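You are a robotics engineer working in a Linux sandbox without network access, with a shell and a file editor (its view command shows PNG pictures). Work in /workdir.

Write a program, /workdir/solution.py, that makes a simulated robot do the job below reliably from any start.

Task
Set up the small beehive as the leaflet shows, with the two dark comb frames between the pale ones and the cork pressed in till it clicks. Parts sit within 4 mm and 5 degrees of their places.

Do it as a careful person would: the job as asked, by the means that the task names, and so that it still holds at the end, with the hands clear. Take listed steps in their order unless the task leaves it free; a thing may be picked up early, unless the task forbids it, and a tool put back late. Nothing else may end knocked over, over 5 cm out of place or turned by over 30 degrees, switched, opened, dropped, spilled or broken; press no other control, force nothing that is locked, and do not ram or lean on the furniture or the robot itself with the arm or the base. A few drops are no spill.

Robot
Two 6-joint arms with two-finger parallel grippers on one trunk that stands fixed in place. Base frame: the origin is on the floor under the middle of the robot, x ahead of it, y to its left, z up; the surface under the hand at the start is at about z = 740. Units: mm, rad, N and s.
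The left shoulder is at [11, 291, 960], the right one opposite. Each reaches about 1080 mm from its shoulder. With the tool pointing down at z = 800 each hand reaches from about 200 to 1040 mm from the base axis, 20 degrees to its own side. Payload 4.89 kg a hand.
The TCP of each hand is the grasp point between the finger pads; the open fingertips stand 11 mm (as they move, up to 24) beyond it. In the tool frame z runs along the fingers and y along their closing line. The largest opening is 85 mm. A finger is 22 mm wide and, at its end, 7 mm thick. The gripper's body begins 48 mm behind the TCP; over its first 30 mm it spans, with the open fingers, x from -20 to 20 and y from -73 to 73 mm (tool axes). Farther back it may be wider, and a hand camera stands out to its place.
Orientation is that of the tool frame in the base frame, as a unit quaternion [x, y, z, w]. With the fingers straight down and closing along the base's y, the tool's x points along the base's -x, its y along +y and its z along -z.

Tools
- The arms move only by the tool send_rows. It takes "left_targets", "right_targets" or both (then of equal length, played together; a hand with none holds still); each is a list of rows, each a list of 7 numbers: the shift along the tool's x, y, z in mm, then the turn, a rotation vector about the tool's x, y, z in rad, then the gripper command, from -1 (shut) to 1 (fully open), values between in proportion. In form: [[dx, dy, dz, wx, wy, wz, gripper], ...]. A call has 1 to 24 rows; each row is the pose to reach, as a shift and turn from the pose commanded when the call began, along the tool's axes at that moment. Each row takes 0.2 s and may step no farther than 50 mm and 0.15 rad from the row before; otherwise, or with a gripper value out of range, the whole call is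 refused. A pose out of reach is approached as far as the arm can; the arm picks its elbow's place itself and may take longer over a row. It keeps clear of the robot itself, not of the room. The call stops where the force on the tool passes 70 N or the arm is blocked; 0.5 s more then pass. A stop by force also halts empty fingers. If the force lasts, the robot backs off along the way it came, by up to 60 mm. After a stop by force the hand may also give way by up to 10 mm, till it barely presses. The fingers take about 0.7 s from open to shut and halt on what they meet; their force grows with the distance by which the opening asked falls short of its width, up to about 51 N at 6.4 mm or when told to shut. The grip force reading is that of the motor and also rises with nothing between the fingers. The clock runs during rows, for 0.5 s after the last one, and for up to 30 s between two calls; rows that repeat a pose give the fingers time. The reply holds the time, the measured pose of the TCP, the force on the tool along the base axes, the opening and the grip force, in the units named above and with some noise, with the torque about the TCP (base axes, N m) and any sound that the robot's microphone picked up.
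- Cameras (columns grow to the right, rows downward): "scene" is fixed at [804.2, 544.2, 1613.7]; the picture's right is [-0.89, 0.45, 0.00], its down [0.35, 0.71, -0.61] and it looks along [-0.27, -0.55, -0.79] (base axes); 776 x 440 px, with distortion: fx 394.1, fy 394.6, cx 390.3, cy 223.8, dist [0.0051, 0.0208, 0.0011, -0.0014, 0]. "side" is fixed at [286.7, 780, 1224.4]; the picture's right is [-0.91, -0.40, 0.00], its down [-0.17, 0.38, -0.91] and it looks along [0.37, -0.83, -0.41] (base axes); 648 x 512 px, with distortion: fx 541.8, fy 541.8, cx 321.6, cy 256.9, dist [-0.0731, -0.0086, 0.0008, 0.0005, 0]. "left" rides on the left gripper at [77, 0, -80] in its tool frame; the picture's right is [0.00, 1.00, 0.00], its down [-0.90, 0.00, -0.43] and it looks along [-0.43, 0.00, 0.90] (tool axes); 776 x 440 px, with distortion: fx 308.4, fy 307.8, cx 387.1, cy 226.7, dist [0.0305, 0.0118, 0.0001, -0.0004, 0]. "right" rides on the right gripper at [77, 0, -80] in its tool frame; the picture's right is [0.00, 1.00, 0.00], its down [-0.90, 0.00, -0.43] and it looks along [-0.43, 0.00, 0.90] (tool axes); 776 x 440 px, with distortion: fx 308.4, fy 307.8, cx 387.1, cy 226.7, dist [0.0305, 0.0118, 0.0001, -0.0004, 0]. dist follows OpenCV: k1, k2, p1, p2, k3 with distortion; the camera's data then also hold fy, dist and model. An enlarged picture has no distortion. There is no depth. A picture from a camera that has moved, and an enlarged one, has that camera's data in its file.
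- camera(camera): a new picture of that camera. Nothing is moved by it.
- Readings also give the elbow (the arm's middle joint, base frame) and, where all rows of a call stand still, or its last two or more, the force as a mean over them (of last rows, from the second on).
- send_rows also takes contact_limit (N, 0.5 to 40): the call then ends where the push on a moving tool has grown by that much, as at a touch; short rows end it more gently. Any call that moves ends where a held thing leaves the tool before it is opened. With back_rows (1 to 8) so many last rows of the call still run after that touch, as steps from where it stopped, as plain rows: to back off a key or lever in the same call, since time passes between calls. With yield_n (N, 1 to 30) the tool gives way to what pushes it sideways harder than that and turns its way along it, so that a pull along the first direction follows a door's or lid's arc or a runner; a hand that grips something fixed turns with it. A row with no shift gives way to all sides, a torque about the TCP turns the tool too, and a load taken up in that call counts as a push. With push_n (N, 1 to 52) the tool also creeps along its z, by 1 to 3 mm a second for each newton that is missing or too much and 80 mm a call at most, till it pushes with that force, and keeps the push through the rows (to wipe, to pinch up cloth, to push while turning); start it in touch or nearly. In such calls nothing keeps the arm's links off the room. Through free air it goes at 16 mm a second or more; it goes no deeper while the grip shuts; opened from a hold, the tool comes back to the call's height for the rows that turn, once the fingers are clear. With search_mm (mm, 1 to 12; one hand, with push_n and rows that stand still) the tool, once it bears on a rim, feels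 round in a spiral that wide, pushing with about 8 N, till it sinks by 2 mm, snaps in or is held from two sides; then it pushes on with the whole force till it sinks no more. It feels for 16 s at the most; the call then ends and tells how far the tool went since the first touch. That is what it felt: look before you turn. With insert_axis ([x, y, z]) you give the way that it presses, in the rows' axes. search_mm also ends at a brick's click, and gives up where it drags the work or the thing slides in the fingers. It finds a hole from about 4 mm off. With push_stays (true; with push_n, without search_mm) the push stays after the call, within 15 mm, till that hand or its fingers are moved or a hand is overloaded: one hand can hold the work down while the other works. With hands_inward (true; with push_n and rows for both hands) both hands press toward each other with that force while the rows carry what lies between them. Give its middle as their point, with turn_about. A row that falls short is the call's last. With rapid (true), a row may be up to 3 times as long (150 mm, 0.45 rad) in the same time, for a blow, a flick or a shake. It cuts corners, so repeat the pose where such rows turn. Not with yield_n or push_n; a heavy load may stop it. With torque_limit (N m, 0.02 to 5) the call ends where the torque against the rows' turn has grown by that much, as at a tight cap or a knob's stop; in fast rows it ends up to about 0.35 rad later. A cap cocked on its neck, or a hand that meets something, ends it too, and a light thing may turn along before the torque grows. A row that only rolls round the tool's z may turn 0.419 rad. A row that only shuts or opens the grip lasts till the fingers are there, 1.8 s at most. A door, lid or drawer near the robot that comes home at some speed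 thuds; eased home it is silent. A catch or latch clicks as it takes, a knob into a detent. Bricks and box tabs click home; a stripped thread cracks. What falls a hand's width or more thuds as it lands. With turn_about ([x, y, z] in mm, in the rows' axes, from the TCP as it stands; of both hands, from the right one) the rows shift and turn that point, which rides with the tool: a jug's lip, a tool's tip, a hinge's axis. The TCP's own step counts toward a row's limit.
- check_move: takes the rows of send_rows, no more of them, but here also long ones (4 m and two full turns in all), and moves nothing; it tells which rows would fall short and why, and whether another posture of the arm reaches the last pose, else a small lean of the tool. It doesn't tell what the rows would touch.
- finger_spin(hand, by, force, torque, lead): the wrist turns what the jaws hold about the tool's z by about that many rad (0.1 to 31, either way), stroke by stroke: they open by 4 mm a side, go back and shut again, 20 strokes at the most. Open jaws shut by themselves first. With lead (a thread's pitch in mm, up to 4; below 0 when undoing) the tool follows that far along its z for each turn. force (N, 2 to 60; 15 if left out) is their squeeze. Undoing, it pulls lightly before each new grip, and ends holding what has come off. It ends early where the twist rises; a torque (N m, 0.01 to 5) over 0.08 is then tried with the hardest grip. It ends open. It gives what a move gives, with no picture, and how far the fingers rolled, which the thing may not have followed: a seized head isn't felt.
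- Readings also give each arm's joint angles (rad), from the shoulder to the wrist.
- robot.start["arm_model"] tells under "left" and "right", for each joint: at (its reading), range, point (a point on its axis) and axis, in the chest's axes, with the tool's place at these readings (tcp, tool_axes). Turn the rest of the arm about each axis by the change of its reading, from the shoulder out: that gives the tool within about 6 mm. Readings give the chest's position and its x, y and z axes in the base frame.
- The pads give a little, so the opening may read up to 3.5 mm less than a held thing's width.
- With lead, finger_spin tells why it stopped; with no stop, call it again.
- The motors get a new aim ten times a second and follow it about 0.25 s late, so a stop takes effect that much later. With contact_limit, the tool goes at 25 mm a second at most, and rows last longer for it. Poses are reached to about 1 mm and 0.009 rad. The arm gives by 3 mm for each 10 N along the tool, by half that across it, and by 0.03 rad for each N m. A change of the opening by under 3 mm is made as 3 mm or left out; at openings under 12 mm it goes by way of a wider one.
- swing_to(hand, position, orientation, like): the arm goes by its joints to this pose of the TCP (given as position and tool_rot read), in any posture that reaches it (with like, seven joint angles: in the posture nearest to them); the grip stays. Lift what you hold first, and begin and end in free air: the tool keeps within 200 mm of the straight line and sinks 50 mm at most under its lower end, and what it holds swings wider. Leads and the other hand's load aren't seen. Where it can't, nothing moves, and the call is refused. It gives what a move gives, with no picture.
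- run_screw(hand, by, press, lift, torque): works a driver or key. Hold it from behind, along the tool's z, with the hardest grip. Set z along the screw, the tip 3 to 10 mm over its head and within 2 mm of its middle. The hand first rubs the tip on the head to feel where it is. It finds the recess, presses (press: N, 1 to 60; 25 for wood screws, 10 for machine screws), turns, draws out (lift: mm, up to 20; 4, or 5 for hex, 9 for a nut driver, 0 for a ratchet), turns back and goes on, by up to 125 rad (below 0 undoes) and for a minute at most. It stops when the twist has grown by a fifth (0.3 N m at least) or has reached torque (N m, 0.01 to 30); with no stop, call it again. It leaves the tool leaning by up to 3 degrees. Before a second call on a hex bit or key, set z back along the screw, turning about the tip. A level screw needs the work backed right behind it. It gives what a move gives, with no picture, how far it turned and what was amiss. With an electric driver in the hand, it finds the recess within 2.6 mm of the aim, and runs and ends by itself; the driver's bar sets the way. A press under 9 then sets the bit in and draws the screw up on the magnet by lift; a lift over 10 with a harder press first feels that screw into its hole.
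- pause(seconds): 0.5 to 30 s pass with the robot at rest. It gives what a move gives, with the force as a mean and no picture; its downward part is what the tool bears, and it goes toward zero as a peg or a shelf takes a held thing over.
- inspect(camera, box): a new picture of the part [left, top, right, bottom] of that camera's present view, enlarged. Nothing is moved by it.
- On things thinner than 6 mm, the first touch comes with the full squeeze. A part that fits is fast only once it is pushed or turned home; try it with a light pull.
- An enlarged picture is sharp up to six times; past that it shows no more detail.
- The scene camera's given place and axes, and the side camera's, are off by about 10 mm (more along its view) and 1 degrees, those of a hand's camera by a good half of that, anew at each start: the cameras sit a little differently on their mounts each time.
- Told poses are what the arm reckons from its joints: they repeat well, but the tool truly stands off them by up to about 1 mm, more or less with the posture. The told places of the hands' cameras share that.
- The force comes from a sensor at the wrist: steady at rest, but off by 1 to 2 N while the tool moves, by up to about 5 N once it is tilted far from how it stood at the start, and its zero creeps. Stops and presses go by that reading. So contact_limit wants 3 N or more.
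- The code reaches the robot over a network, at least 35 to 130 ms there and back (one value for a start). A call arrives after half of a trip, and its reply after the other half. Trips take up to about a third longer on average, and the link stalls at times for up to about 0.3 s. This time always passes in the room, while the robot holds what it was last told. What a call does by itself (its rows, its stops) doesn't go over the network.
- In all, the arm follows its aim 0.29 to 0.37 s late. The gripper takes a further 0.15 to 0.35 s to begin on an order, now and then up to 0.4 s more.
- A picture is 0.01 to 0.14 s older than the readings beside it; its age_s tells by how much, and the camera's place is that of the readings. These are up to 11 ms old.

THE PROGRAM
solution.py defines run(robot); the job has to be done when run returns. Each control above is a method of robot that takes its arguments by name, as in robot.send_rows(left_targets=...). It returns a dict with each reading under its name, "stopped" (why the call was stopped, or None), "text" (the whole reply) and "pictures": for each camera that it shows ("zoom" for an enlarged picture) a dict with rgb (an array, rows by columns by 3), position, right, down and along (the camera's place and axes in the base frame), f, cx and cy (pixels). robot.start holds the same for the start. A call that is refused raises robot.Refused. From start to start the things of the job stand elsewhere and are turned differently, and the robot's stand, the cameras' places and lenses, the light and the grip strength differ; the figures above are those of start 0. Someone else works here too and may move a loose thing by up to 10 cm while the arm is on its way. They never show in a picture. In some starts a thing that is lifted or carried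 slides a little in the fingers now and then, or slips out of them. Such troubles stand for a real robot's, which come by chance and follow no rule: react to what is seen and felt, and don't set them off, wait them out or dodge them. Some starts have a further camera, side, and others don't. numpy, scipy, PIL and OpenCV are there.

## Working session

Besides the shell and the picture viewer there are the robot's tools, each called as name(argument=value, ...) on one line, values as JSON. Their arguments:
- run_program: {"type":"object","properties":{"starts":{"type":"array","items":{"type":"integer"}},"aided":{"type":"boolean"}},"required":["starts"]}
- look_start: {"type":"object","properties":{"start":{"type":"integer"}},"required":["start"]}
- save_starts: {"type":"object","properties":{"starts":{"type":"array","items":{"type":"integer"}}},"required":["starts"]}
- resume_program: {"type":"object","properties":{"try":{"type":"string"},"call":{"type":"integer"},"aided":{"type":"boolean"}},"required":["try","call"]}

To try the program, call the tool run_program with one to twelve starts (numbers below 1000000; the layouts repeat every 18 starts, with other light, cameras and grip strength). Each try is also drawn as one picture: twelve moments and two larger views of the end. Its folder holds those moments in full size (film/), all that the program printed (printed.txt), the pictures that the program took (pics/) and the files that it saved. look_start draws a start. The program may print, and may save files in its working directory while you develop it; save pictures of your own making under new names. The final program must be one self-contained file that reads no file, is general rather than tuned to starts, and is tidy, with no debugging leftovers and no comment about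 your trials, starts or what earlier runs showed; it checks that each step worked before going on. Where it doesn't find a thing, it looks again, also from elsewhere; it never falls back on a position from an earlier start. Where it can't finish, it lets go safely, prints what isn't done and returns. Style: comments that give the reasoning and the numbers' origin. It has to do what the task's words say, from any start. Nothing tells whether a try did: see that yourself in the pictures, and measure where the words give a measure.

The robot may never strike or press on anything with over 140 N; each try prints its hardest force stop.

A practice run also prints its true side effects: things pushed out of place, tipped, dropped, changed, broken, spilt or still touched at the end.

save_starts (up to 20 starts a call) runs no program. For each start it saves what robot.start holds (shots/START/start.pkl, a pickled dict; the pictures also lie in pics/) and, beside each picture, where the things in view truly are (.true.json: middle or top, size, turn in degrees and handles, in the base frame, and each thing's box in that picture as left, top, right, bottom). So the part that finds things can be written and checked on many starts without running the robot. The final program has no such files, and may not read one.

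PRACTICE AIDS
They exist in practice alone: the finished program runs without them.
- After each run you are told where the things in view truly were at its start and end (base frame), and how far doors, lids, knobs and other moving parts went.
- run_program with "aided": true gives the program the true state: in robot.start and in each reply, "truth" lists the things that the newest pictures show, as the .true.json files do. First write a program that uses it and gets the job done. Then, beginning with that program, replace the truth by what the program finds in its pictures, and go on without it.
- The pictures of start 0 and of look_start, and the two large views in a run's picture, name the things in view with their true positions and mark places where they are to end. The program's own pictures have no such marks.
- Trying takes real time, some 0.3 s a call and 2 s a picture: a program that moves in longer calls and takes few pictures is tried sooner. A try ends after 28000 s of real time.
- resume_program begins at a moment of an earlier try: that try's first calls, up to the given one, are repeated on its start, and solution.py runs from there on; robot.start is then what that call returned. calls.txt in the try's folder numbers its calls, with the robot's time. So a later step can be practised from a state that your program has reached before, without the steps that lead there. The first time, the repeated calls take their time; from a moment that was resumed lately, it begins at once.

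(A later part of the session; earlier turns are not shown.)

```bash
cd /workdir && cat src/30_vision.py
```

```text
# ---------------------------------------------------------------------------
# Vision: colours give the rough place of a thing, its edges the exact one.
# ---------------------------------------------------------------------------

# Ranges of log(R/G), log(B/G) and log(brightness), each less that of the green table top,
# which takes out a camera's colour cast and gain. The second green is the feeder where it
# mirrors wood, the second yellow the gate in a glare.
COLOURS = {
    'blue': [((-0.45, 0.07), (0.22, 0.70), (-1.0, 2.0))],
    'red': [((0.80, 3.00), (-0.20, 0.70), (-1.0, 2.0))],
    'green': [((-2.00, -0.24), (-1.20, -0.05), (-1.3, 2.0)),
              ((-0.24, 0.05), (-0.60, -0.22), (-0.6, 0.6))],
    'yellow': [((0.08, 0.54), (-3.00, -0.50), (-0.6, 2.0)),
               ((0.08, 0.32), (-0.50, -0.16), (0.5, 2.0))],
    'wood': [((0.18, 0.52), (-0.45, 0.10), (-0.25, 2.0))],
    'brown': [((0.50, 0.88), (-0.42, 0.06), (-0.7, 0.65))],
    'comb': [((0.50, 1.00), (-1.30, -0.42), (-0.9, 0.65))],
    'white': [((0.03, 0.28), (0.11, 0.34), (0.25, 2.0))],
    'table': [((-0.09, 0.09), (-0.09, 0.09), (-0.6, 0.6))],
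}


def log_colours(rgb):
    logs = np.log(cv2.GaussianBlur(rgb.astype(np.float32), (0, 0), 0.9) + 4)
    return np.dstack([logs[..., 0] - logs[..., 1], logs[..., 2] - logs[..., 1], logs.max(2)])


def table_colour(rgb):
    """The table's colour in a wide view: the median of all that is dull green."""
    logs = log_colours(rgb)
    green = cv2.inRange(logs, (-0.5, -0.55, np.log(40)), (-0.03, -0.05, 6)) > 0
    return np.median(logs[green], axis=0) if green.any() else np.array([-0.15, -0.24, 4.6])


class View:
    """An undistorted picture. `mount` corrects the told place of its camera; `near` lists
    the grippers that block its sight, as (model, pose)."""

    def __init__(self, picture, mount, table, near=()):
        self.told = shift(*picture['position'])
        axes = np.array([picture['right'], picture['down'], picture['along']]).T
        self.told[:3, :3] = Rotation.from_matrix(axes).as_matrix()
        self.pose = self.told @ mount
        self.f, self.centre = picture['f'], np.array([picture['cx'], picture['cy']])
        self.near = list(near)
        rgb = picture['rgb']
        self.size = np.array(rgb.shape[1::-1])
        smooth = cv2.GaussianBlur(rgb.astype(np.float32) / 255, (0, 0), 0.8)
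        self.lab = cv2.cvtColor(smooth, cv2.COLOR_RGB2Lab)
        logs = log_colours(rgb) - table.astype(np.float32)
        self.masks = {colour: np.any([cv2.inRange(logs, *zip(*spans)) for spans in ranges], axis=0)
                      for colour, ranges in COLOURS.items()}

    @property
    def eye(self):
        return self.pose[:3, 3]

    def mask(self, colour):
        return self.masks[colour].astype(np.float32)

    def project(self, points, pose=None):
        pose = self.pose if pose is None else pose
        local = (points - pose[:3, 3]) @ pose[:3, :3]
        return local[..., :2] / np.maximum(local[..., 2:], 5) * self.f + self.centre

    def onto_level(self, pixels, z):
        """The points at height z that these pixels show."""
        rays = np.c_[(pixels - self.centre) / self.f, np.ones(len(pixels))] @ self.pose[:3, :3].T
        return self.eye + rays * ((z - self.eye[2]) / np.minimum(rays[:, 2], -0.05))[:, None]

    def shows(self, model, pose, others):
        """(the model's edge points that are in the picture and not hidden, which of them lie on
        its outline, how many points its whole outline has)."""
        index, outline = model.visible(place(inv(pose), self.eye))
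        points = place(pose, model.points[index])
        pixels = self.project(points)
        keep = ((pixels > 5) & (pixels < self.size - 6)).all(1)
        for other, at in [*self.near, *others]:
            back = inv(at)
            keep[keep] = ~other.hides(place(back, points[keep]), place(back, self.eye))
        return index[keep], outline[keep], int(outline.sum())

    def open_sight(self):
        """1 where no gripper is in the way."""
        free = np.ones(self.size[::-1], np.uint8)
        for model, pose in self.near:
            for solid in model.solids:
                corners = place(pose, solid.corners)
                if ((corners - self.eye) @ self.pose[:3, 2]).min() > 5:
                    paint(free, self.project(corners), 0)
        return cv2.erode(free, np.ones((7, 7), np.uint8)).astype(np.float32)


def paint(image, pixels, value):
    outline = cv2.convexHull((pixels.clip(-2e4, 2e4) * 16).astype(np.int32))
    cv2.fillConvexPoly(image, outline, value, shift=4)


def sample(image, pixels):
    pixels = pixels.astype(np.float32)
    return cv2.remap(image, pixels[..., 0], pixels[..., 1], cv2.INTER_LINEAR,
                     borderMode=cv2.BORDER_REPLICATE)


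class Edges:
    """The picture's edges that lie within `reach` pixels of a model's, as drawn at `pose`.

    A rough search takes only outlines that have the right colour inside and another outside.
    """

    def __init__(self, view, model, pose, reach, others=(), rough=False):
        self.view = view
        index, outline, self.whole = view.shows(model, pose, others)
        if rough:
            index, outline = index[outline], outline[outline]
        points = place(pose, model.points[index])
        pixels = view.project(points)
        self.expected = int(outline.sum())
        if not len(index):
            self.points, self.outline, self.colours = points, outline, model.colours[index]
            self.pixels = self.normals = pixels
            return

        along = view.project(points + model.tangents[index] @ pose[:3, :3].T * 0.1) - pixels
        along /= norm(along, axis=1, keepdims=True) + 1e-12
        across = along[:, ::-1] * [-1, 1]
        outward = (model.n1 + model.n2)[index] @ pose[:3, :3].T
        outward = view.project(points + outward * 0.1) - pixels
        across *= np.where((across * outward).sum(1) < 0, -1, 1)[:, None]

        steps = np.arange(-reach - 1, reach + 1.01, 0.5)
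        lines = pixels[:, None] + steps[:, None] * across[:, None]
        profile = np.mean([sample(view.lab, lines + k * along[:, None]) for k in (-2, 0, 2)], 0)
        contrast = norm(profile[:, 2:] - profile[:, :-2], axis=2)
        steps, lines = steps[2:-2], lines[:, 2:-2]
        before, peak, after = contrast[:, :-2], contrast[:, 1:-1], contrast[:, 2:]
        inside, outside = np.zeros_like(peak), np.zeros_like(peak)
        for colour in set(model.colours[index]):
            own = model.colours[index] == colour
            mask, step = view.mask(colour), across[own][:, None]
            inside[own] = np.maximum(sample(mask, lines[own] - 1.5 * step),
                                     sample(mask, lines[own] - 3.5 * step))
            outside[own] = sample(mask, lines[own] + 3.5 * step)
        # 1.5 Lab units per pixel is well above the cameras' grain after the smoothing.
        merit = np.sqrt(peak) * ((peak > before) & (peak >= after) & (peak > 1.5) & (inside > 0.4))
        merit *= np.exp(-(steps / reach) ** 2) * (1 - outside if rough else 1)
        rows, best = np.arange(len(index)), merit.argmax(1)
        a, b, c = before[rows, best], peak[rows, best], after[rows, best]
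        offset = steps[best] + 0.25 * (a - c) / np.minimum(a - 2 * b + c, -1e-6)
        found = merit[rows, best] > 0.3
        self.points, self.outline = model.points[index][found], outline[found]
        self.colours, self.normals = model.colours[index][found], across[found]
        self.pixels = pixels[found] + offset[found, None] * self.normals

    def misfit(self, pose, camera=None):
        drawn = self.view.project(place(pose, self.points), camera)
        return ((drawn - self.pixels) * self.normals).sum(1)


def solve(misfit, start, sigma, scale):
    """Robust Gauss-Newton for pixel misfits, with a prior of `sigma` about zero.

    Neighbouring edge points err alike, so all of them count as 40 at most, of 0.3 px each.
    """
    x = np.array(start, float)
    for _ in range(4):
        r = misfit(x)
        if not len(r):
            break
        slope = np.array([misfit(x + step) - r for step in np.diag(sigma) * 1e-4]).T * 1e4
        weight = min(1, 40 / len(r)) / 0.3 ** 2 / (1 + (r / scale) ** 2)
        normal = slope.T @ (slope * weight[:, None]) + np.eye(len(x))
        x -= sigma * np.linalg.solve(normal, slope.T @ (weight * r) + x / sigma)
    return x


def motion(x):
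    return shift(*x[:3]) @ turn(*x[3:])


def about_middle(model, pose, change):
    """`pose`, changed along the base's axes about the thing's middle."""
    middle = place(pose, model.middle)
    return shift(*middle) @ change @ shift(*-middle) @ pose


# How freely a fit may move a thing (mm and rad). One that stands on the table keeps its
# height but for the arm's own error of about 1 mm.
STANDING = np.array([50, 50, 0.5, 0.002, 0.002, 0.5])
NEARBY = np.array([1.5, 1.5, 1.5, 0.02, 0.02, 0.02])
FREE = np.array([30, 30, 30, 0.3, 0.3, 0.3])


class Fit:
    """A model fitted to pictures, starting from a guess that is good to `reach` pixels.

    `sigma` holds along the axes of `about`; by default the base's, at the thing's middle.
    `support` is the number of outline points found, `quality` their share of those in sight,
    and `cover` their share of the whole outline.
    """

    def __init__(self, views, model, guess, sigma, about=None, others=(), reach=10):
        about = shift(*place(guess, model.middle)) if about is None else about
        local, x = inv(about) @ guess, np.zeros(6)
        stages = [(r, True) for r in (24, 16, 10, 6) if r <= reach] + [(4, False), (2.5, False)]
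        for radius, rough in stages:
            self.pose = about @ motion(x) @ local
            found = [Edges(view, model, self.pose, radius, others, rough) for view in views]
            x = solve(lambda x: np.concatenate([e.misfit(about @ motion(x) @ local) for e in found]),
                      x, sigma, radius / 4)
        self.pose = about @ motion(x) @ local
        self.edges = found
        self.support = sum(int((abs(e.misfit(self.pose))[e.outline] < 1.2).sum()) for e in found)
        self.quality = self.support / max(1, sum(e.expected for e in found))
        self.cover = self.support / max(1, sum(e.whole for e in found))


def colour_match(view, masks, model, pose, scale):
    """Slide the model, drawn in its colours at `pose`, over the reduced colour masks.

    Returns how much more of each colour lies inside its patch than in a band round it (1 at
    best), and the pose at that place.
    """
    pieces = [s for s in model.solids + model.decals if s.colour]
    drawn = [view.project(place(pose, s.corners)) * scale for s in pieces]
    extent = np.vstack([pixels for piece, pixels in zip(pieces, drawn) if piece.colour != 'any'])
    low = np.floor(extent.min(0)).astype(int) - 4
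    size = np.ceil(extent.max(0)).astype(int) + 5 - low
    if size.max() > 250:
        return -1, pose
    labels = np.zeros(size[::-1], np.uint8)
    names = ['other', 'any', *masks]
    for piece, pixels in zip(pieces, drawn):
        paint(labels, pixels - low, names.index(piece.colour))
    slack = int(size.max() * 0.3) + 2
    corner = low - slack
    total, weights = 0, 0
    for colour, mask in masks.items():
        patch = (labels == names.index(colour)).astype(np.float32)
        band = (cv2.dilate(patch, np.ones((7, 7), np.uint8)) - patch) * (labels != 1)
        if patch.any() and band.any():
            window = cv2.warpAffine(mask, np.float32([[1, 0, -corner[0]], [0, 1, -corner[1]]]),
                                    tuple(int(n) for n in size + 2 * slack))
            weight = patch.sum() ** 0.25
            template = patch / patch.sum() - band / band.sum()
            total = total + weight * cv2.matchTemplate(window, template, cv2.TM_CCORR)
            weights += weight
    if not weights:
        return -1, pose
    _, score, _, at = cv2.minMaxLoc(total / weights)
    middle = place(pose, model.middle)
    moved = view.onto_level(view.project(middle)[None] + (np.array(at) - slack) / scale, middle[2])
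    return score, shift(*(moved[0] - middle)) @ pose


def colour_search(view, model, attitudes, within, count=4):
    """Rough poses of the model in a picture, best first, as (score, pose).

    `attitudes` are its possible poses about the origin, `within` tells which places are allowed.
    """
    free = view.open_sight()
    colours = sorted({s.colour for s in model.solids + model.decals} & set(COLOURS))
    main = max(set(model.colours), key=list(model.colours).count)
    pixels = np.argwhere((view.mask(main) * free)[::2, ::2])[:, ::-1] * 2.0
    level = np.mean([place(a, model.middle)[2] for a in attitudes])
    points = view.onto_level(pixels, level)
    points = points[within(points)]
    if not len(points):
        return []
    # One seed for each cell, of the thing's own size, that shows enough of its main colour.
    _, cell, number = np.unique((points[:, :2] / (model.radius * 0.9)).round(), axis=0,
                                return_inverse=True, return_counts=True)
    matches, reduced = [], {}
    for k in np.argsort(-number)[:150]:
        seed = points[cell.ravel() == k].mean(0)
        radius = model.radius * view.f / max(50, (seed - view.eye) @ view.pose[:3, 2])
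        if 4 * number[k] < 0.05 * radius ** 2:
            continue
        scale = min(1, 2 ** (np.round(2 * np.log2(28 / radius)) / 2))
        if scale not in reduced:
            reduced[scale] = {c: cv2.resize(view.mask(c) * free, None, fx=scale, fy=scale,
                                            interpolation=cv2.INTER_AREA) for c in colours}
        for attitude in attitudes:
            offset = seed - place(attitude, model.middle)
            pose = shift(*offset[:2]) @ attitude
            matches.append((*colour_match(view, reduced[scale], model, pose, scale), scale))
    matches.sort(key=lambda m: -m[0])
    # The perspective changes with the place, so the best are drawn again where they landed.
    matches = [colour_match(view, reduced[scale], model, pose, scale)
               for _, pose, scale in matches[:12 * count]]
    best = []
    for score, pose in sorted(matches, key=lambda m: -m[0]):
        repeats = any(gap(pose, p)[0] < 15 and gap(pose, p)[1] < 12 * DEG for _, p in best)
        if score > 0.2 and not repeats and within(place(pose, model.middle)[None])[0]:
            best.append((score, pose))
    return best[:count]


def spins(rest=np.eye(4), through=360, step=12):
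    """A resting pose, turned about the vertical in steps, on the table."""
    return [shift(z=TABLE_Z) @ turn(z=a * DEG) @ rest for a in range(0, through, step)]


def table_top(views):
    """The part of the table that the pictures show, within the arms' reach, as a flat solid."""
    greens = [cv2.erode(view.mask('table'), np.ones((7, 7), np.uint8)) for view in views]
    points = np.vstack([view.onto_level(np.argwhere(green[::4, ::4])[:, ::-1] * 4.0, TABLE_Z)
                        for view, green in zip(views, greens)])
    points = points[(points[:, 0] > 200) & (points[:, 0] < 1150) & (abs(points[:, 1]) < 800)]
    if len(points) < 100:
        return block((200, 1150), 800, 2000)
    outline = cv2.convexHull(points[:, :2].astype(np.float32))[:, 0]
    return Solid([(x, y, z) for x, y in outline for z in (0, 2000)])
```

```bash
cd /workdir && cat src/35_hunt.py src/40_motion.py
```

```text
# ---------------------------------------------------------------------------
# Finding a thing that has fallen, and may lie any way up on anything. Two clues lead to it:
# patches of its colours, and edges in space, that the known things don't account for.
# ---------------------------------------------------------------------------

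# What a piece with no colour of its own may look like: bare wood, a comb, the leaflet's print.
LOOKS = {None: ('wood', 'brown', 'comb'), 'other': ('wood', 'brown', 'comb', 'yellow'),
         'any': COLOURS}
# Nothing lies higher than a frame that stands on the box.
HEIGHTS = TABLE_Z + np.arange(-2.0, 230)
# An outline hardly tells which way round a thing lies, so good poses are also tried with these.
TWISTS = np.array([turn(*twist) for group in 'OI' for twist in Rotation.create_group(group).as_rotvec()])


def nearness(points, known):
    """The distance to the table and the known things, up to 10 mm; below 0 within them."""
    least = np.minimum(points[..., 2] - TABLE_Z, 10)
    for model, pose in known:
        local = place(inv(pose), points)
        near = norm(local - model.middle, axis=-1) < model.radius + 10
        least[near] = np.minimum(least[near], model.distance(local[near]))
    return least


class Evidence:
    """What a picture tells of a thing with these colours. `merit` counts, for every other pixel,
    its colours where the known things don't account for them, and other colours against it."""

    def __init__(self, view, colours, known, table):
        def mask(names):
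            return np.any([view.masks[name][::2, ::2] for name in names], axis=0)

        pixels = np.dstack(np.meshgrid(*[np.arange(0, n, 2.0) for n in view.size]))
        ground = view.onto_level(pixels.reshape(-1, 2), TABLE_Z).reshape(*pixels.shape[:2], 3)
        depth = (ground - view.eye) @ view.pose[:3, 2]
        rays = (ground - view.eye) / depth[..., None]
        explained = mask(['table']) | (table.distance(ground) > 0)
        for thing, pose in known:
            eye = place(inv(pose), view.eye)
            for solid in thing.solids:
                corners, hit = place(pose, solid.corners), np.zeros(depth.shape, np.uint8)
                if ((corners - view.eye) @ view.pose[:3, 2]).min() > 5:
                    paint(hit, view.project(corners) / 2, 1)
                hit = hit > 0
                facing = solid.planes[solid.planes @ np.r_[eye, 1] > 0]
                rate = np.minimum(rays[hit] @ pose[:3, :3] @ facing[:, :3].T, -1e-3)
                entry = (-(facing @ np.r_[eye, 1]) / rate).max(1, initial=0)
                nearer = entry < depth[hit]
                hit[hit] = nearer
                depth[hit] = entry[nearer]
                explained[hit] = mask(LOOKS.get(solid.colour, [solid.colour]))[hit]
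        own, free = np.array([mask([colour]) for colour in colours]), view.open_sight()
        merit = np.where(own.any(0), (1 - 0.9 * explained) * (own - 0.1), -0.2 - 0.6 * explained)
        self.view, self.depth = view, np.pad(depth, 1)
        self.merit = np.pad(merit * free[::2, ::2], ((0, 0), (1, 1), (1, 1)))

        # An edge has a contrast of 4 Lab units per pixel somewhere; most wood grain has less.
        dx, dy = (cv2.Sobel(view.lab, cv2.CV_32F, *order) / 8 for order in ((1, 0), (0, 1)))
        edges = cv2.Canny(np.int16(dx * 100), np.int16(dy * 100), 150, 400, L2gradient=True) * free
        beside = cv2.dilate(np.uint8(own.any(0)), np.ones((3, 3), np.uint8))
        edges = edges * cv2.resize(beside, tuple(view.size)) > 0
        self.off_edge = cv2.distanceTransform(np.uint8(~edges), cv2.DIST_L2, 3)
        # Where the depth jumps by some 6 mm, an edge is that of a known thing.
        steps = cv2.resize(abs(cv2.Laplacian(depth, -1)), tuple(view.size))
        self.strange = np.argwhere(edges & (steps < 6))[::2, ::-1]
        cos, sin = (cv2.GaussianBlur(v.sum(2), (0, 0), 1.5) for v in (dx * dx - dy * dy, 2 * dx * dy))
        self.across = np.arctan2(sin, cos) / 2

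    def edge_planes(self, points):
        """The normals of the planes through the eye and the edges on which points are seen."""
        pixels = self.view.project(points).clip(0, self.view.size - 1)
        angle = self.across[tuple(pixels.round().astype(int).T[::-1])]
        across = np.c_[np.cos(angle), np.sin(angle)]
        normals = np.c_[across, (across * (self.view.centre - pixels)).sum(1) / self.view.f]
        return normals @ self.view.pose[:3, :3].T / norm(normals, axis=1, keepdims=True)

    def at(self, poses, points, colours):
        """(merit, depth) of a model's points at many poses; a hidden point has no merit."""
        view, (rows, columns) = self.view, self.depth.shape
        x, y, z = ((inv(view.pose) @ poses)[:, :3] @ np.c_[points, np.ones(len(points))].T).swapaxes(0, 1)
        z = np.maximum(z, 20)
        row = ((y / z * view.f + view.centre[1]) / 2 + 1.5).clip(0, rows - 1).astype(int)
        column = ((x / z * view.f + view.centre[0]) / 2 + 1.5).clip(0, columns - 1).astype(int)
        return self.merit[colours, row, column] * (z < self.depth[row, column] + 8), z

    def weigh(self, poses, points, areas, colours):
        """The merit within a convex skin's outline (as mm^2 at 300 mm), for each of many poses."""
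        merit, z = self.at(poses, points, colours)
        eyes = np.einsum('pij,pi->pj', poses[:, :3, :3], self.view.eye - poses[:, :3, 3])
        return 300 ** 2 * (merit * (eyes @ areas.T - (points * areas).sum(1)).clip(0) / (z * z * z)).sum(1)


def loose_edges(evidence, known, table):
    """Points in the open that lie on an edge in three pictures, and the edges' directions."""
    found = [np.zeros((0, 6))]
    for own in evidence:
        eye, ground = own.view.eye, own.view.onto_level(own.strange, TABLE_Z)
        points = eye + (ground - eye)[:, None] * ((HEIGHTS - eye[2]) / (TABLE_Z - eye[2]))[:, None]
        if not len(points):
            continue
        off = np.array([sample(e.off_edge, e.view.project(points)) for e in evidence]).clip(0, 1.2)
        ray, step = np.nonzero((off < 1.2).sum(0) >= 3)
        points, off = points[ray, step], off[:, ray, step]
        normals = np.array([e.edge_planes(points) for e in evidence])
        # The planes have to meet in one line, to some 4 degrees, and at a telling angle.
        spread, axes = np.linalg.eigh(np.einsum('vk,vki,vkj->kij', off < 1.2, normals, normals))
        sound = (spread[:, 0] < 0.006) & (spread[:, 1] > 0.03) & (table.distance(points) < 0)
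        sound &= ~np.isin(ray, ray[sound][nearness(points[sound], known) < 2.5])
        sound &= own.at(np.eye(4)[None], points, 0)[0][0] != 0
        order = np.flatnonzero(sound)[np.argsort((off ** 2).sum(0)[sound] + spread[sound, 0] / 0.003)]
        found.append(np.c_[points, axes[..., 0]][order[np.unique(ray[order], return_index=True)[1]]])
    points, directions = np.hsplit(np.vstack(found), 2)
    # A true edge goes on to either side.
    tree = KDTree(points)
    long = sum(tree.query(points + far * directions)[0] < 2 for far in (-8, -4, 4, 8)) >= 2
    return points[long], directions[long]


def skin(model, rng, count=300):
    """Points spread evenly over a model's faces, about its middle, with the areas that they
    stand for (as outward vectors) and their colours."""
    hulls = [ConvexHull(solid.corners) for solid in model.solids]
    corners = np.vstack([hull.points[hull.simplices] for hull in hulls])
    area = norm(np.cross(corners[:, 1] - corners[:, 0], corners[:, 2] - corners[:, 0]), axis=1) / 2
    face = np.searchsorted(area.cumsum() / area.sum(), (np.arange(count) + 0.5) / count)
    points = np.einsum('ki,kij->kj', rng.dirichlet((1, 1, 1), count), corners[face])
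    normals = np.vstack([hull.equations[:, :3] for hull in hulls])[face]
    bare = model.distance(points + normals / 2) > 0
    pieces = [piece for piece in model.solids + model.decals if piece.colour in COLOURS]
    nearest = np.argmin([piece.distance(points[bare]) for piece in pieces], axis=0)
    return (points[bare] - model.middle, normals[bare] * area.sum() / count,
            [pieces[k].colour for k in nearest])


def distinct(poses, apart):
    """The poses without those that repeat an earlier one to so many mm and degrees."""
    kept = []
    for pose in poses:
        if all(max(np.divide(gap(pose, other), (1, DEG))) > apart for other in kept):
            kept.append(pose)
    return kept


class Hunt:
    """The search for a thing in several pictures. Its poses are those of the thing's middle."""

    def __init__(self, views, model, known, table):
        self.model, self.known, self.table, self.rng = model, known, table, np.random.default_rng(0)
        self.points, self.areas, colours = skin(model, self.rng)
        names, self.colours = np.unique(colours, return_inverse=True)
        self.evidence = [Evidence(view, names, known, table) for view in views]
        self.loose, self.directions = loose_edges(self.evidence, known, table)
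        self.probes = self.rng.permutation(surface_points(model.solids))[:90] - model.middle
        # How far it is to the model's nearest edge, on a 2 mm grid about its middle.
        self.cells = np.int32((model.high - model.middle) / 2) + 10
        grid = 2.0 * np.moveaxis(np.mgrid[[slice(-n, n + 1) for n in self.cells]], 0, -1)
        self.off_edge = KDTree(model.points - model.middle).query(grid, distance_upper_bound=18)[0]

    def weigh(self, poses, blur):
        """How well poses cover the colours and the loose edges (each point of them counts like
        20 mm^2 of colour), and keep out of the known things."""
        area = sum(e.weigh(poses, self.points, self.areas, self.colours) for e in self.evidence)
        every = len(self.loose) // 250 + 1
        local = (self.loose[::every] - poses[:, None, :3, 3]) @ poses[:, :3, :3]
        cell = (local / 2 + self.cells + 0.5).clip(0, 2 * self.cells).astype(int)
        edges = np.exp(-(self.off_edge[tuple(np.moveaxis(cell, 2, 0))] / blur) ** 2).sum(1) * every
        probes = self.probes @ poses[:, :3, :3].swapaxes(1, 2) + poses[:, None, :3, 3]
        inside = (-nearness(probes, self.known) - blur / 3).clip(0, 3).sum(1)
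        return (area + 20 * edges) / (1 + inside / 15)

    def strew(self, count):
        """Random poses: where the colours show in two pictures, and along the loose edges."""
        grid = np.mgrid[200:1150:9, -800:800:9, HEIGHTS[5]:HEIGHTS[-1]:12].reshape(3, -1).T
        grid, main = grid[self.table.distance(grid) < 0], np.bincount(self.colours).argmax()
        votes = np.array([e.at(np.eye(4)[None], grid, main)[0][0] for e in self.evidence])
        odds = votes.sum(0).clip(0) ** 2 * ((votes > 0).sum(0) > 1) + 1e-12
        turns = Rotation.from_quat(self.rng.normal(size=(count, 4))).as_matrix()
        middles = self.rng.choice(grid, count, p=odds / odds.sum())
        if len(self.loose):
            some = count * 3 // 4
            i, k = (self.rng.integers(len(of), size=some) for of in (self.loose, self.model.points))
            # A half turn about their bisector lays the model's edge along the loose one.
            bisector = np.einsum('pij,pj->pi', turns[:some], self.model.tangents[k]) + self.directions[i]
            bisector *= np.pi / norm(bisector, axis=1, keepdims=True)
            turns[:some] = Rotation.from_rotvec(bisector).as_matrix() @ turns[:some]
            middles[:some] = self.loose[i] - np.einsum('pij,pj->pi', turns[:some],
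                                                       self.model.points[k] - self.model.middle)
        poses = np.tile(np.eye(4), (count, 1, 1))
        poses[:, :3, :3], poses[:, :3, 3] = turns, middles
        return poses

    def climb(self, poses, keep, blur, strides):
        """Let the best poses take random steps, and keep each step that does better."""
        scores = np.concatenate([self.weigh(part, blur) for part in np.array_split(poses, 20)])
        best = np.argsort(-scores)[:keep]
        poses, scores = poses[best], scores[best]
        for stride in strides:
            # Turns about a point of the thing's edges keep that part of it in place.
            pivots = self.model.points[self.rng.integers(len(self.model.points), size=keep)]
            pivots, steps = pivots - self.model.middle, np.tile(np.eye(4), (keep, 1, 1))
            turns, shifts = self.rng.normal(size=(2, keep, 3)) * stride * (self.rng.random((2, keep, 3)) < 0.4)
            steps[:, :3, :3] = Rotation.from_rotvec(turns).as_matrix()
            steps[:, :3, 3] = pivots - np.einsum('pij,pj->pi', steps[:, :3, :3], pivots)
            steps[:, :3, 3] += shifts * self.model.radius / 2
            tries = poses @ steps
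            new = self.weigh(tries, blur)
            poses[new > scores], scores = tries[new > scores], np.maximum(new, scores)
        return poses[np.argsort(-scores)]

    def guesses(self):
        poses = self.climb(self.strew(20000), 500, 6, np.geomspace(0.6, 0.2, 30))
        poses = self.climb(poses, 150, 4, np.geomspace(0.3, 0.08, 40))
        poses = np.vstack([pose @ TWISTS for pose in distinct(poses, 12)[:8]])
        poses = self.climb(poses, 120, 4, np.geomspace(0.2, 0.08, 30))
        return self.likely(self.climb(poses, 60, 2.5, np.geomspace(0.1, 0.02, 40)))[:16]

    def likely(self, poses):
        """Those that do half as well as the best at least, as poses of the thing's origin."""
        scores = self.weigh(poses, 4)
        poses = distinct(poses[scores >= scores.max() - abs(scores.max()) / 2], 6)
        return [pose @ shift(*-self.model.middle) for pose in poses]


def fit_anyhow(views, model, known, table, guesses=()):
    """The best fit of a thing that may lie any way up, and how far it is from touching the table
    or a known thing, which it has to do without reaching into either."""
    hunt, surface = Hunt(views, model, known, table), surface_points(model.solids, 5)

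    def fit(guess):
        telling = sorted(views, key=lambda view: -len(view.shows(model, guess, known)[0])
                         / norm(view.eye - guess[:3, 3]))
        found = Fit(telling[:3], model, guess, FREE, None, known, 6)
        misfit = np.concatenate([edges.misfit(found.pose)[edges.outline] for edges in found.edges])
        amiss = abs(nearness(place(found.pose, surface), known).min())
        clues = max(1, hunt.weigh((found.pose @ shift(*model.middle))[None], 2.5)[0])
        rating = np.exp(-(misfit / 0.8) ** 2).sum() * found.quality * np.sqrt(clues)
        return rating / (1 + (amiss / 3) ** 4), found, amiss

    def best():
        return max(fits, key=lambda rated: rated[0])[1:]

    fits = [fit(guess) for guess in [*guesses, *hunt.guesses()]]
    fits += [fit(guess) for guess in hunt.likely(best()[0].pose @ shift(*model.middle) @ TWISTS)]
    # A fit easily settles on an edge next to the right one, so the best is shaken and tried again.
    for shake in hunt.rng.normal(size=(12, 6)) * np.repeat([3, 5 / model.radius], 3):
        fits.append(fit(about_middle(model, best()[0].pose, motion(shake))))
    return best()


# ---------------------------------------------------------------------------
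# The arms.
# ---------------------------------------------------------------------------

DOWN = turn(y=np.pi)
MIRROR = np.diag([1.0, -1.0, 1.0, 1.0])
# From robot.start['arm_model'], for the left arm; the right one is its mirror image.
SHOULDER = np.array([60.0, 420.0, 0.0])
UPPER_ARM, FOREARM, WRIST_ASIDE, WRIST_LINK, WRIST_TO_TCP = 425.0, 392.0, 134.0, 100.0, 242.0
ROLL_RANGE, WRIST_RADIUS = 3.054, 62.0
# check_move tells that the arm meets the trunk when its elbow folds farther than this.
ELBOW_RANGE = 2.77
FULLY_OPEN = 85.0


class Setback(Exception):
    """A step went otherwise than planned; it is begun again from a fresh look."""


def upright(x, y, z, yaw):
    """The pose of a tool that points down; at yaw 0 its camera looks away from the robot."""
    return shift(x, y, z) @ turn(z=yaw) @ DOWN


def lean_and_yaw(pose):
    """A tool's orientation as a yaw about the vertical, followed by a lean (rotation vector)."""
    axis = np.cross(-UP, pose[:3, 2])
    lean = axis / (norm(axis) + 1e-12) * np.arctan2(norm(axis), -pose[2, 2])
    return lean, heading(turn(*-lean) @ pose @ DOWN)


def nearest_angle(angle, to):
    return to + (angle - to + np.pi) % (2 * np.pi) - np.pi


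class Posture:
    """The elbow-up posture that reaches a pose.

    `spare` is the least angle left to a joint's end or a singularity (below 0: out of reach),
    `yaw` the tool's yaw as the wrist has to wind to it, `wrist` the centres of its housings.
    """

    def __init__(self, arm, pose):
        flip = MIRROR if arm.sign < 0 else np.eye(4)
        tool = flip @ inv(arm.chest) @ pose @ flip
        x, z = tool[:3, 0], tool[:3, 2]
        centre = tool[:3, 3] - WRIST_TO_TCP * z - SHOULDER
        pan = np.arctan2(centre[1], centre[0]) + np.arcsin(min(1, WRIST_ASIDE / norm(centre[:2])))
        normal = np.array([-np.sin(pan), np.cos(pan), 0])
        link = np.cross(z, normal)
        off_singular = np.arcsin(min(1, norm(link)))
        link /= norm(link)
        joints = np.array([centre, centre - WRIST_LINK * link,
                           centre - WRIST_LINK * link + WRIST_ASIDE * normal])
        bend = (norm(joints[2]) ** 2 - UPPER_ARM ** 2 - FOREARM ** 2) / (2 * UPPER_ARM * FOREARM)
        elbow = np.arccos(bend) if abs(bend) < 1 else 1 - abs(bend)
        self.roll = np.arctan2(np.cross(link, x) @ z, -link @ x)
        self.spare = min(elbow - 0.1, ELBOW_RANGE - elbow, off_singular - 0.2,
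                         ROLL_RANGE - abs(self.roll))
        self.yaw = nearest_angle(lean_and_yaw(pose)[1], arm.sign * (self.roll + pan))
        self.wrist = place(arm.chest @ flip, joints + SHOULDER)


class Line:
    """A straight move of the TCP. A wound one turns the way round that the wrist can follow."""

    def __init__(self, arm, start, end, wound=False):
        (lean0, yaw0), (lean1, yaw1) = lean_and_yaw(start), lean_and_yaw(end)
        if wound:
            yaw0, yaw1 = Posture(arm, start).yaw, Posture(arm, end).yaw
        else:
            yaw1 = nearest_angle(yaw1, yaw0)
        self.start = np.r_[start[:3, 3], lean0, yaw0]
        self.change = np.r_[end[:3, 3], lean1, yaw1] - self.start
        # A row may go 50 mm and 0.15 rad.
        angle = norm(self.change[3:6]) + abs(self.change[6])
        self.rows = max(norm(self.change[:3]) / 46, angle / 0.135)

    def at(self, share):
        v = self.start + share * self.change
        return shift(*v[:3]) @ turn(*v[3:6]) @ turn(z=v[6]) @ DOWN


class Arm:
    """One arm with its gripper and camera, and its latest readings."""

    def __init__(self, robot, side):
        self.robot, self.side, self.sign = robot, side, 1 if side == 'left' else -1
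        self.chest = shift(*robot.start['chest position'])
        self.chest[:3, :3] = np.array(robot.start['chest axes']).T
        self.read(robot.start)
        self.aim, self.opening = self.pose, FULLY_OPEN
        self.partner, self.mount = None, np.eye(4)
        self.table, self.view, self.camera, self.heard = None, None, None, ''
        self.held, self.grasp, self.held_width, self.used = None, None, None, None

    def read(self, reply):
        self.pose = shift(*reply[self.side + '_position'])
        self.pose[:3, :3] = Rotation.from_quat(reply[self.side + '_tool_rot']).as_matrix()
        self.width = reply[self.side + '_gripper_width']
        self.force = np.array(reply[self.side + '_ft_force'])
        self.torque = np.array(reply[self.side + '_ft_torque'])

    def send(self, poses, **options):
        """One call. Its rows count from the commanded pose, which isn't told. The joints
        move in steps of 0.1 degrees, so a measured pose lies up to 0.7 mm off the commanded
        one, and `aim` follows the measurements only by a third each time."""
        back, grip = inv(self.aim), 2 * self.opening / FULLY_OPEN - 1
        rows = [[float(v) for v in (*(back @ p)[:3, 3], *rotvec(back @ p), grip)] for p in poses]
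        try:
            reply = self.robot.send_rows(**{self.side + '_targets': rows}, **options)
        except self.robot.Refused as refusal:
            self.aim = self.pose
            raise Setback(f'a move was refused: {refusal}') from None
        self.read(reply)
        self.heard += str(reply.get('heard', ''))
        off = inv(poses[-1]) @ self.pose
        if reply['stopped'] or 'push_n' in options or norm(off[:3, 3]) > 3:
            self.aim = self.pose
        else:
            self.aim = poses[-1] @ motion(np.r_[off[:3, 3], rotvec(off)] / 3)
        if self.held:
            self.held.pose = self.pose @ self.grasp
            if self.width < self.held_width - 5:
                lost, self.held = self.held, None
                raise Setback(f'the {lost.name} slipped out of the fingers')
        return reply

    def move(self, end, wound=False):
        """A straight move through free air, eased in and out so that a held part isn't jerked."""
        line = Line(self, self.aim, end, wound)
        calls = int(line.rows // 20) + 1
        for call in range(calls):
            steps = np.r_[0.4, np.ones(max(0, int(np.ceil(line.rows / calls - 1.1)))), 0.5, 0.2, 0]
            reply = self.send([line.at((call + s) / calls) for s in steps.cumsum() / steps.sum()])
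            if reply['stopped']:
                raise Setback(f'the {self.side} arm was stopped: {reply["stopped"]}')
        if gap(self.pose, end)[0] > 8:
            raise Setback(f'the {self.side} arm fell short')

    def feel(self, end, careful=np.inf, limit=5):
        """Move on until something is touched; tells whether that happened.

        A stop takes effect 0.3 s late, so the first and last `careful` mm go in rows of 1.5 mm,
        which keeps the overshoot to about 7 N.
        """
        line = Line(self, self.aim, end)
        length, marks = max(norm(line.change[:3]), 0.1), [0]
        while marks[-1] < length:
            free = marks[-1] >= careful and length - marks[-1] > careful + 4
            marks.append(min(length, marks[-1] + (5 if free else 1.5)))
        for first in range(1, len(marks), 24):
            poses = [line.at(mark / length) for mark in marks[first:first + 24]]
            if self.send(poses, contact_limit=limit)['stopped']:
                return True
        return False

    def grip(self, opening):
        """Set the fingers and wait for them; they take up to 0.75 s to begin."""
        self.opening = float(np.clip(opening, 0, FULLY_OPEN))
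        self.send([self.aim] * 4)

    def take(self, thing, width):
        self.grip(0)
        # The pads give by up to 3.5 mm.
        if not -4.5 < self.width - width < 1.5:
            raise Setback(f'the grip on the {thing.name} is {self.width:.0f} mm wide')
        self.held, self.grasp, self.held_width = thing, inv(self.pose) @ thing.pose, self.width

    def release(self):
        """Open by 2 mm a side; there is no room for more between the frames."""
        self.held = None
        self.grip(self.width + 4)

    def back_off(self, distance):
        self.move(self.pose @ shift(z=-distance))

    def look(self):
        """A fresh picture; `inspect` gives it without distortion."""
        rows, columns = self.robot.start['pictures'][self.side]['rgb'].shape[:2]
        reply = self.robot.inspect(camera=self.side, box=[0, 0, columns, rows])
        picture = reply['pictures']['zoom']
        if self.table is None:
            self.table = table_colour(picture['rgb'])
        # What lies within 1 mm of a pad is lost in its shadow.
        hands = [(hand_model(max(0, round(a.width) - 2)), a.pose) for a in (self, self.partner)]
        self.view = View(picture, self.mount, self.table, hands)
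        self.camera = inv(self.pose) @ self.view.told
        return self.view

    def foresee(self, pose, opening):
        """The camera's field of view as it would be at a pose; the picture in it is stale."""
        view = copy(self.view)
        view.pose, view.near = pose @ self.camera @ self.mount, [(hand_model(round(opening)), pose)]
        return view
```

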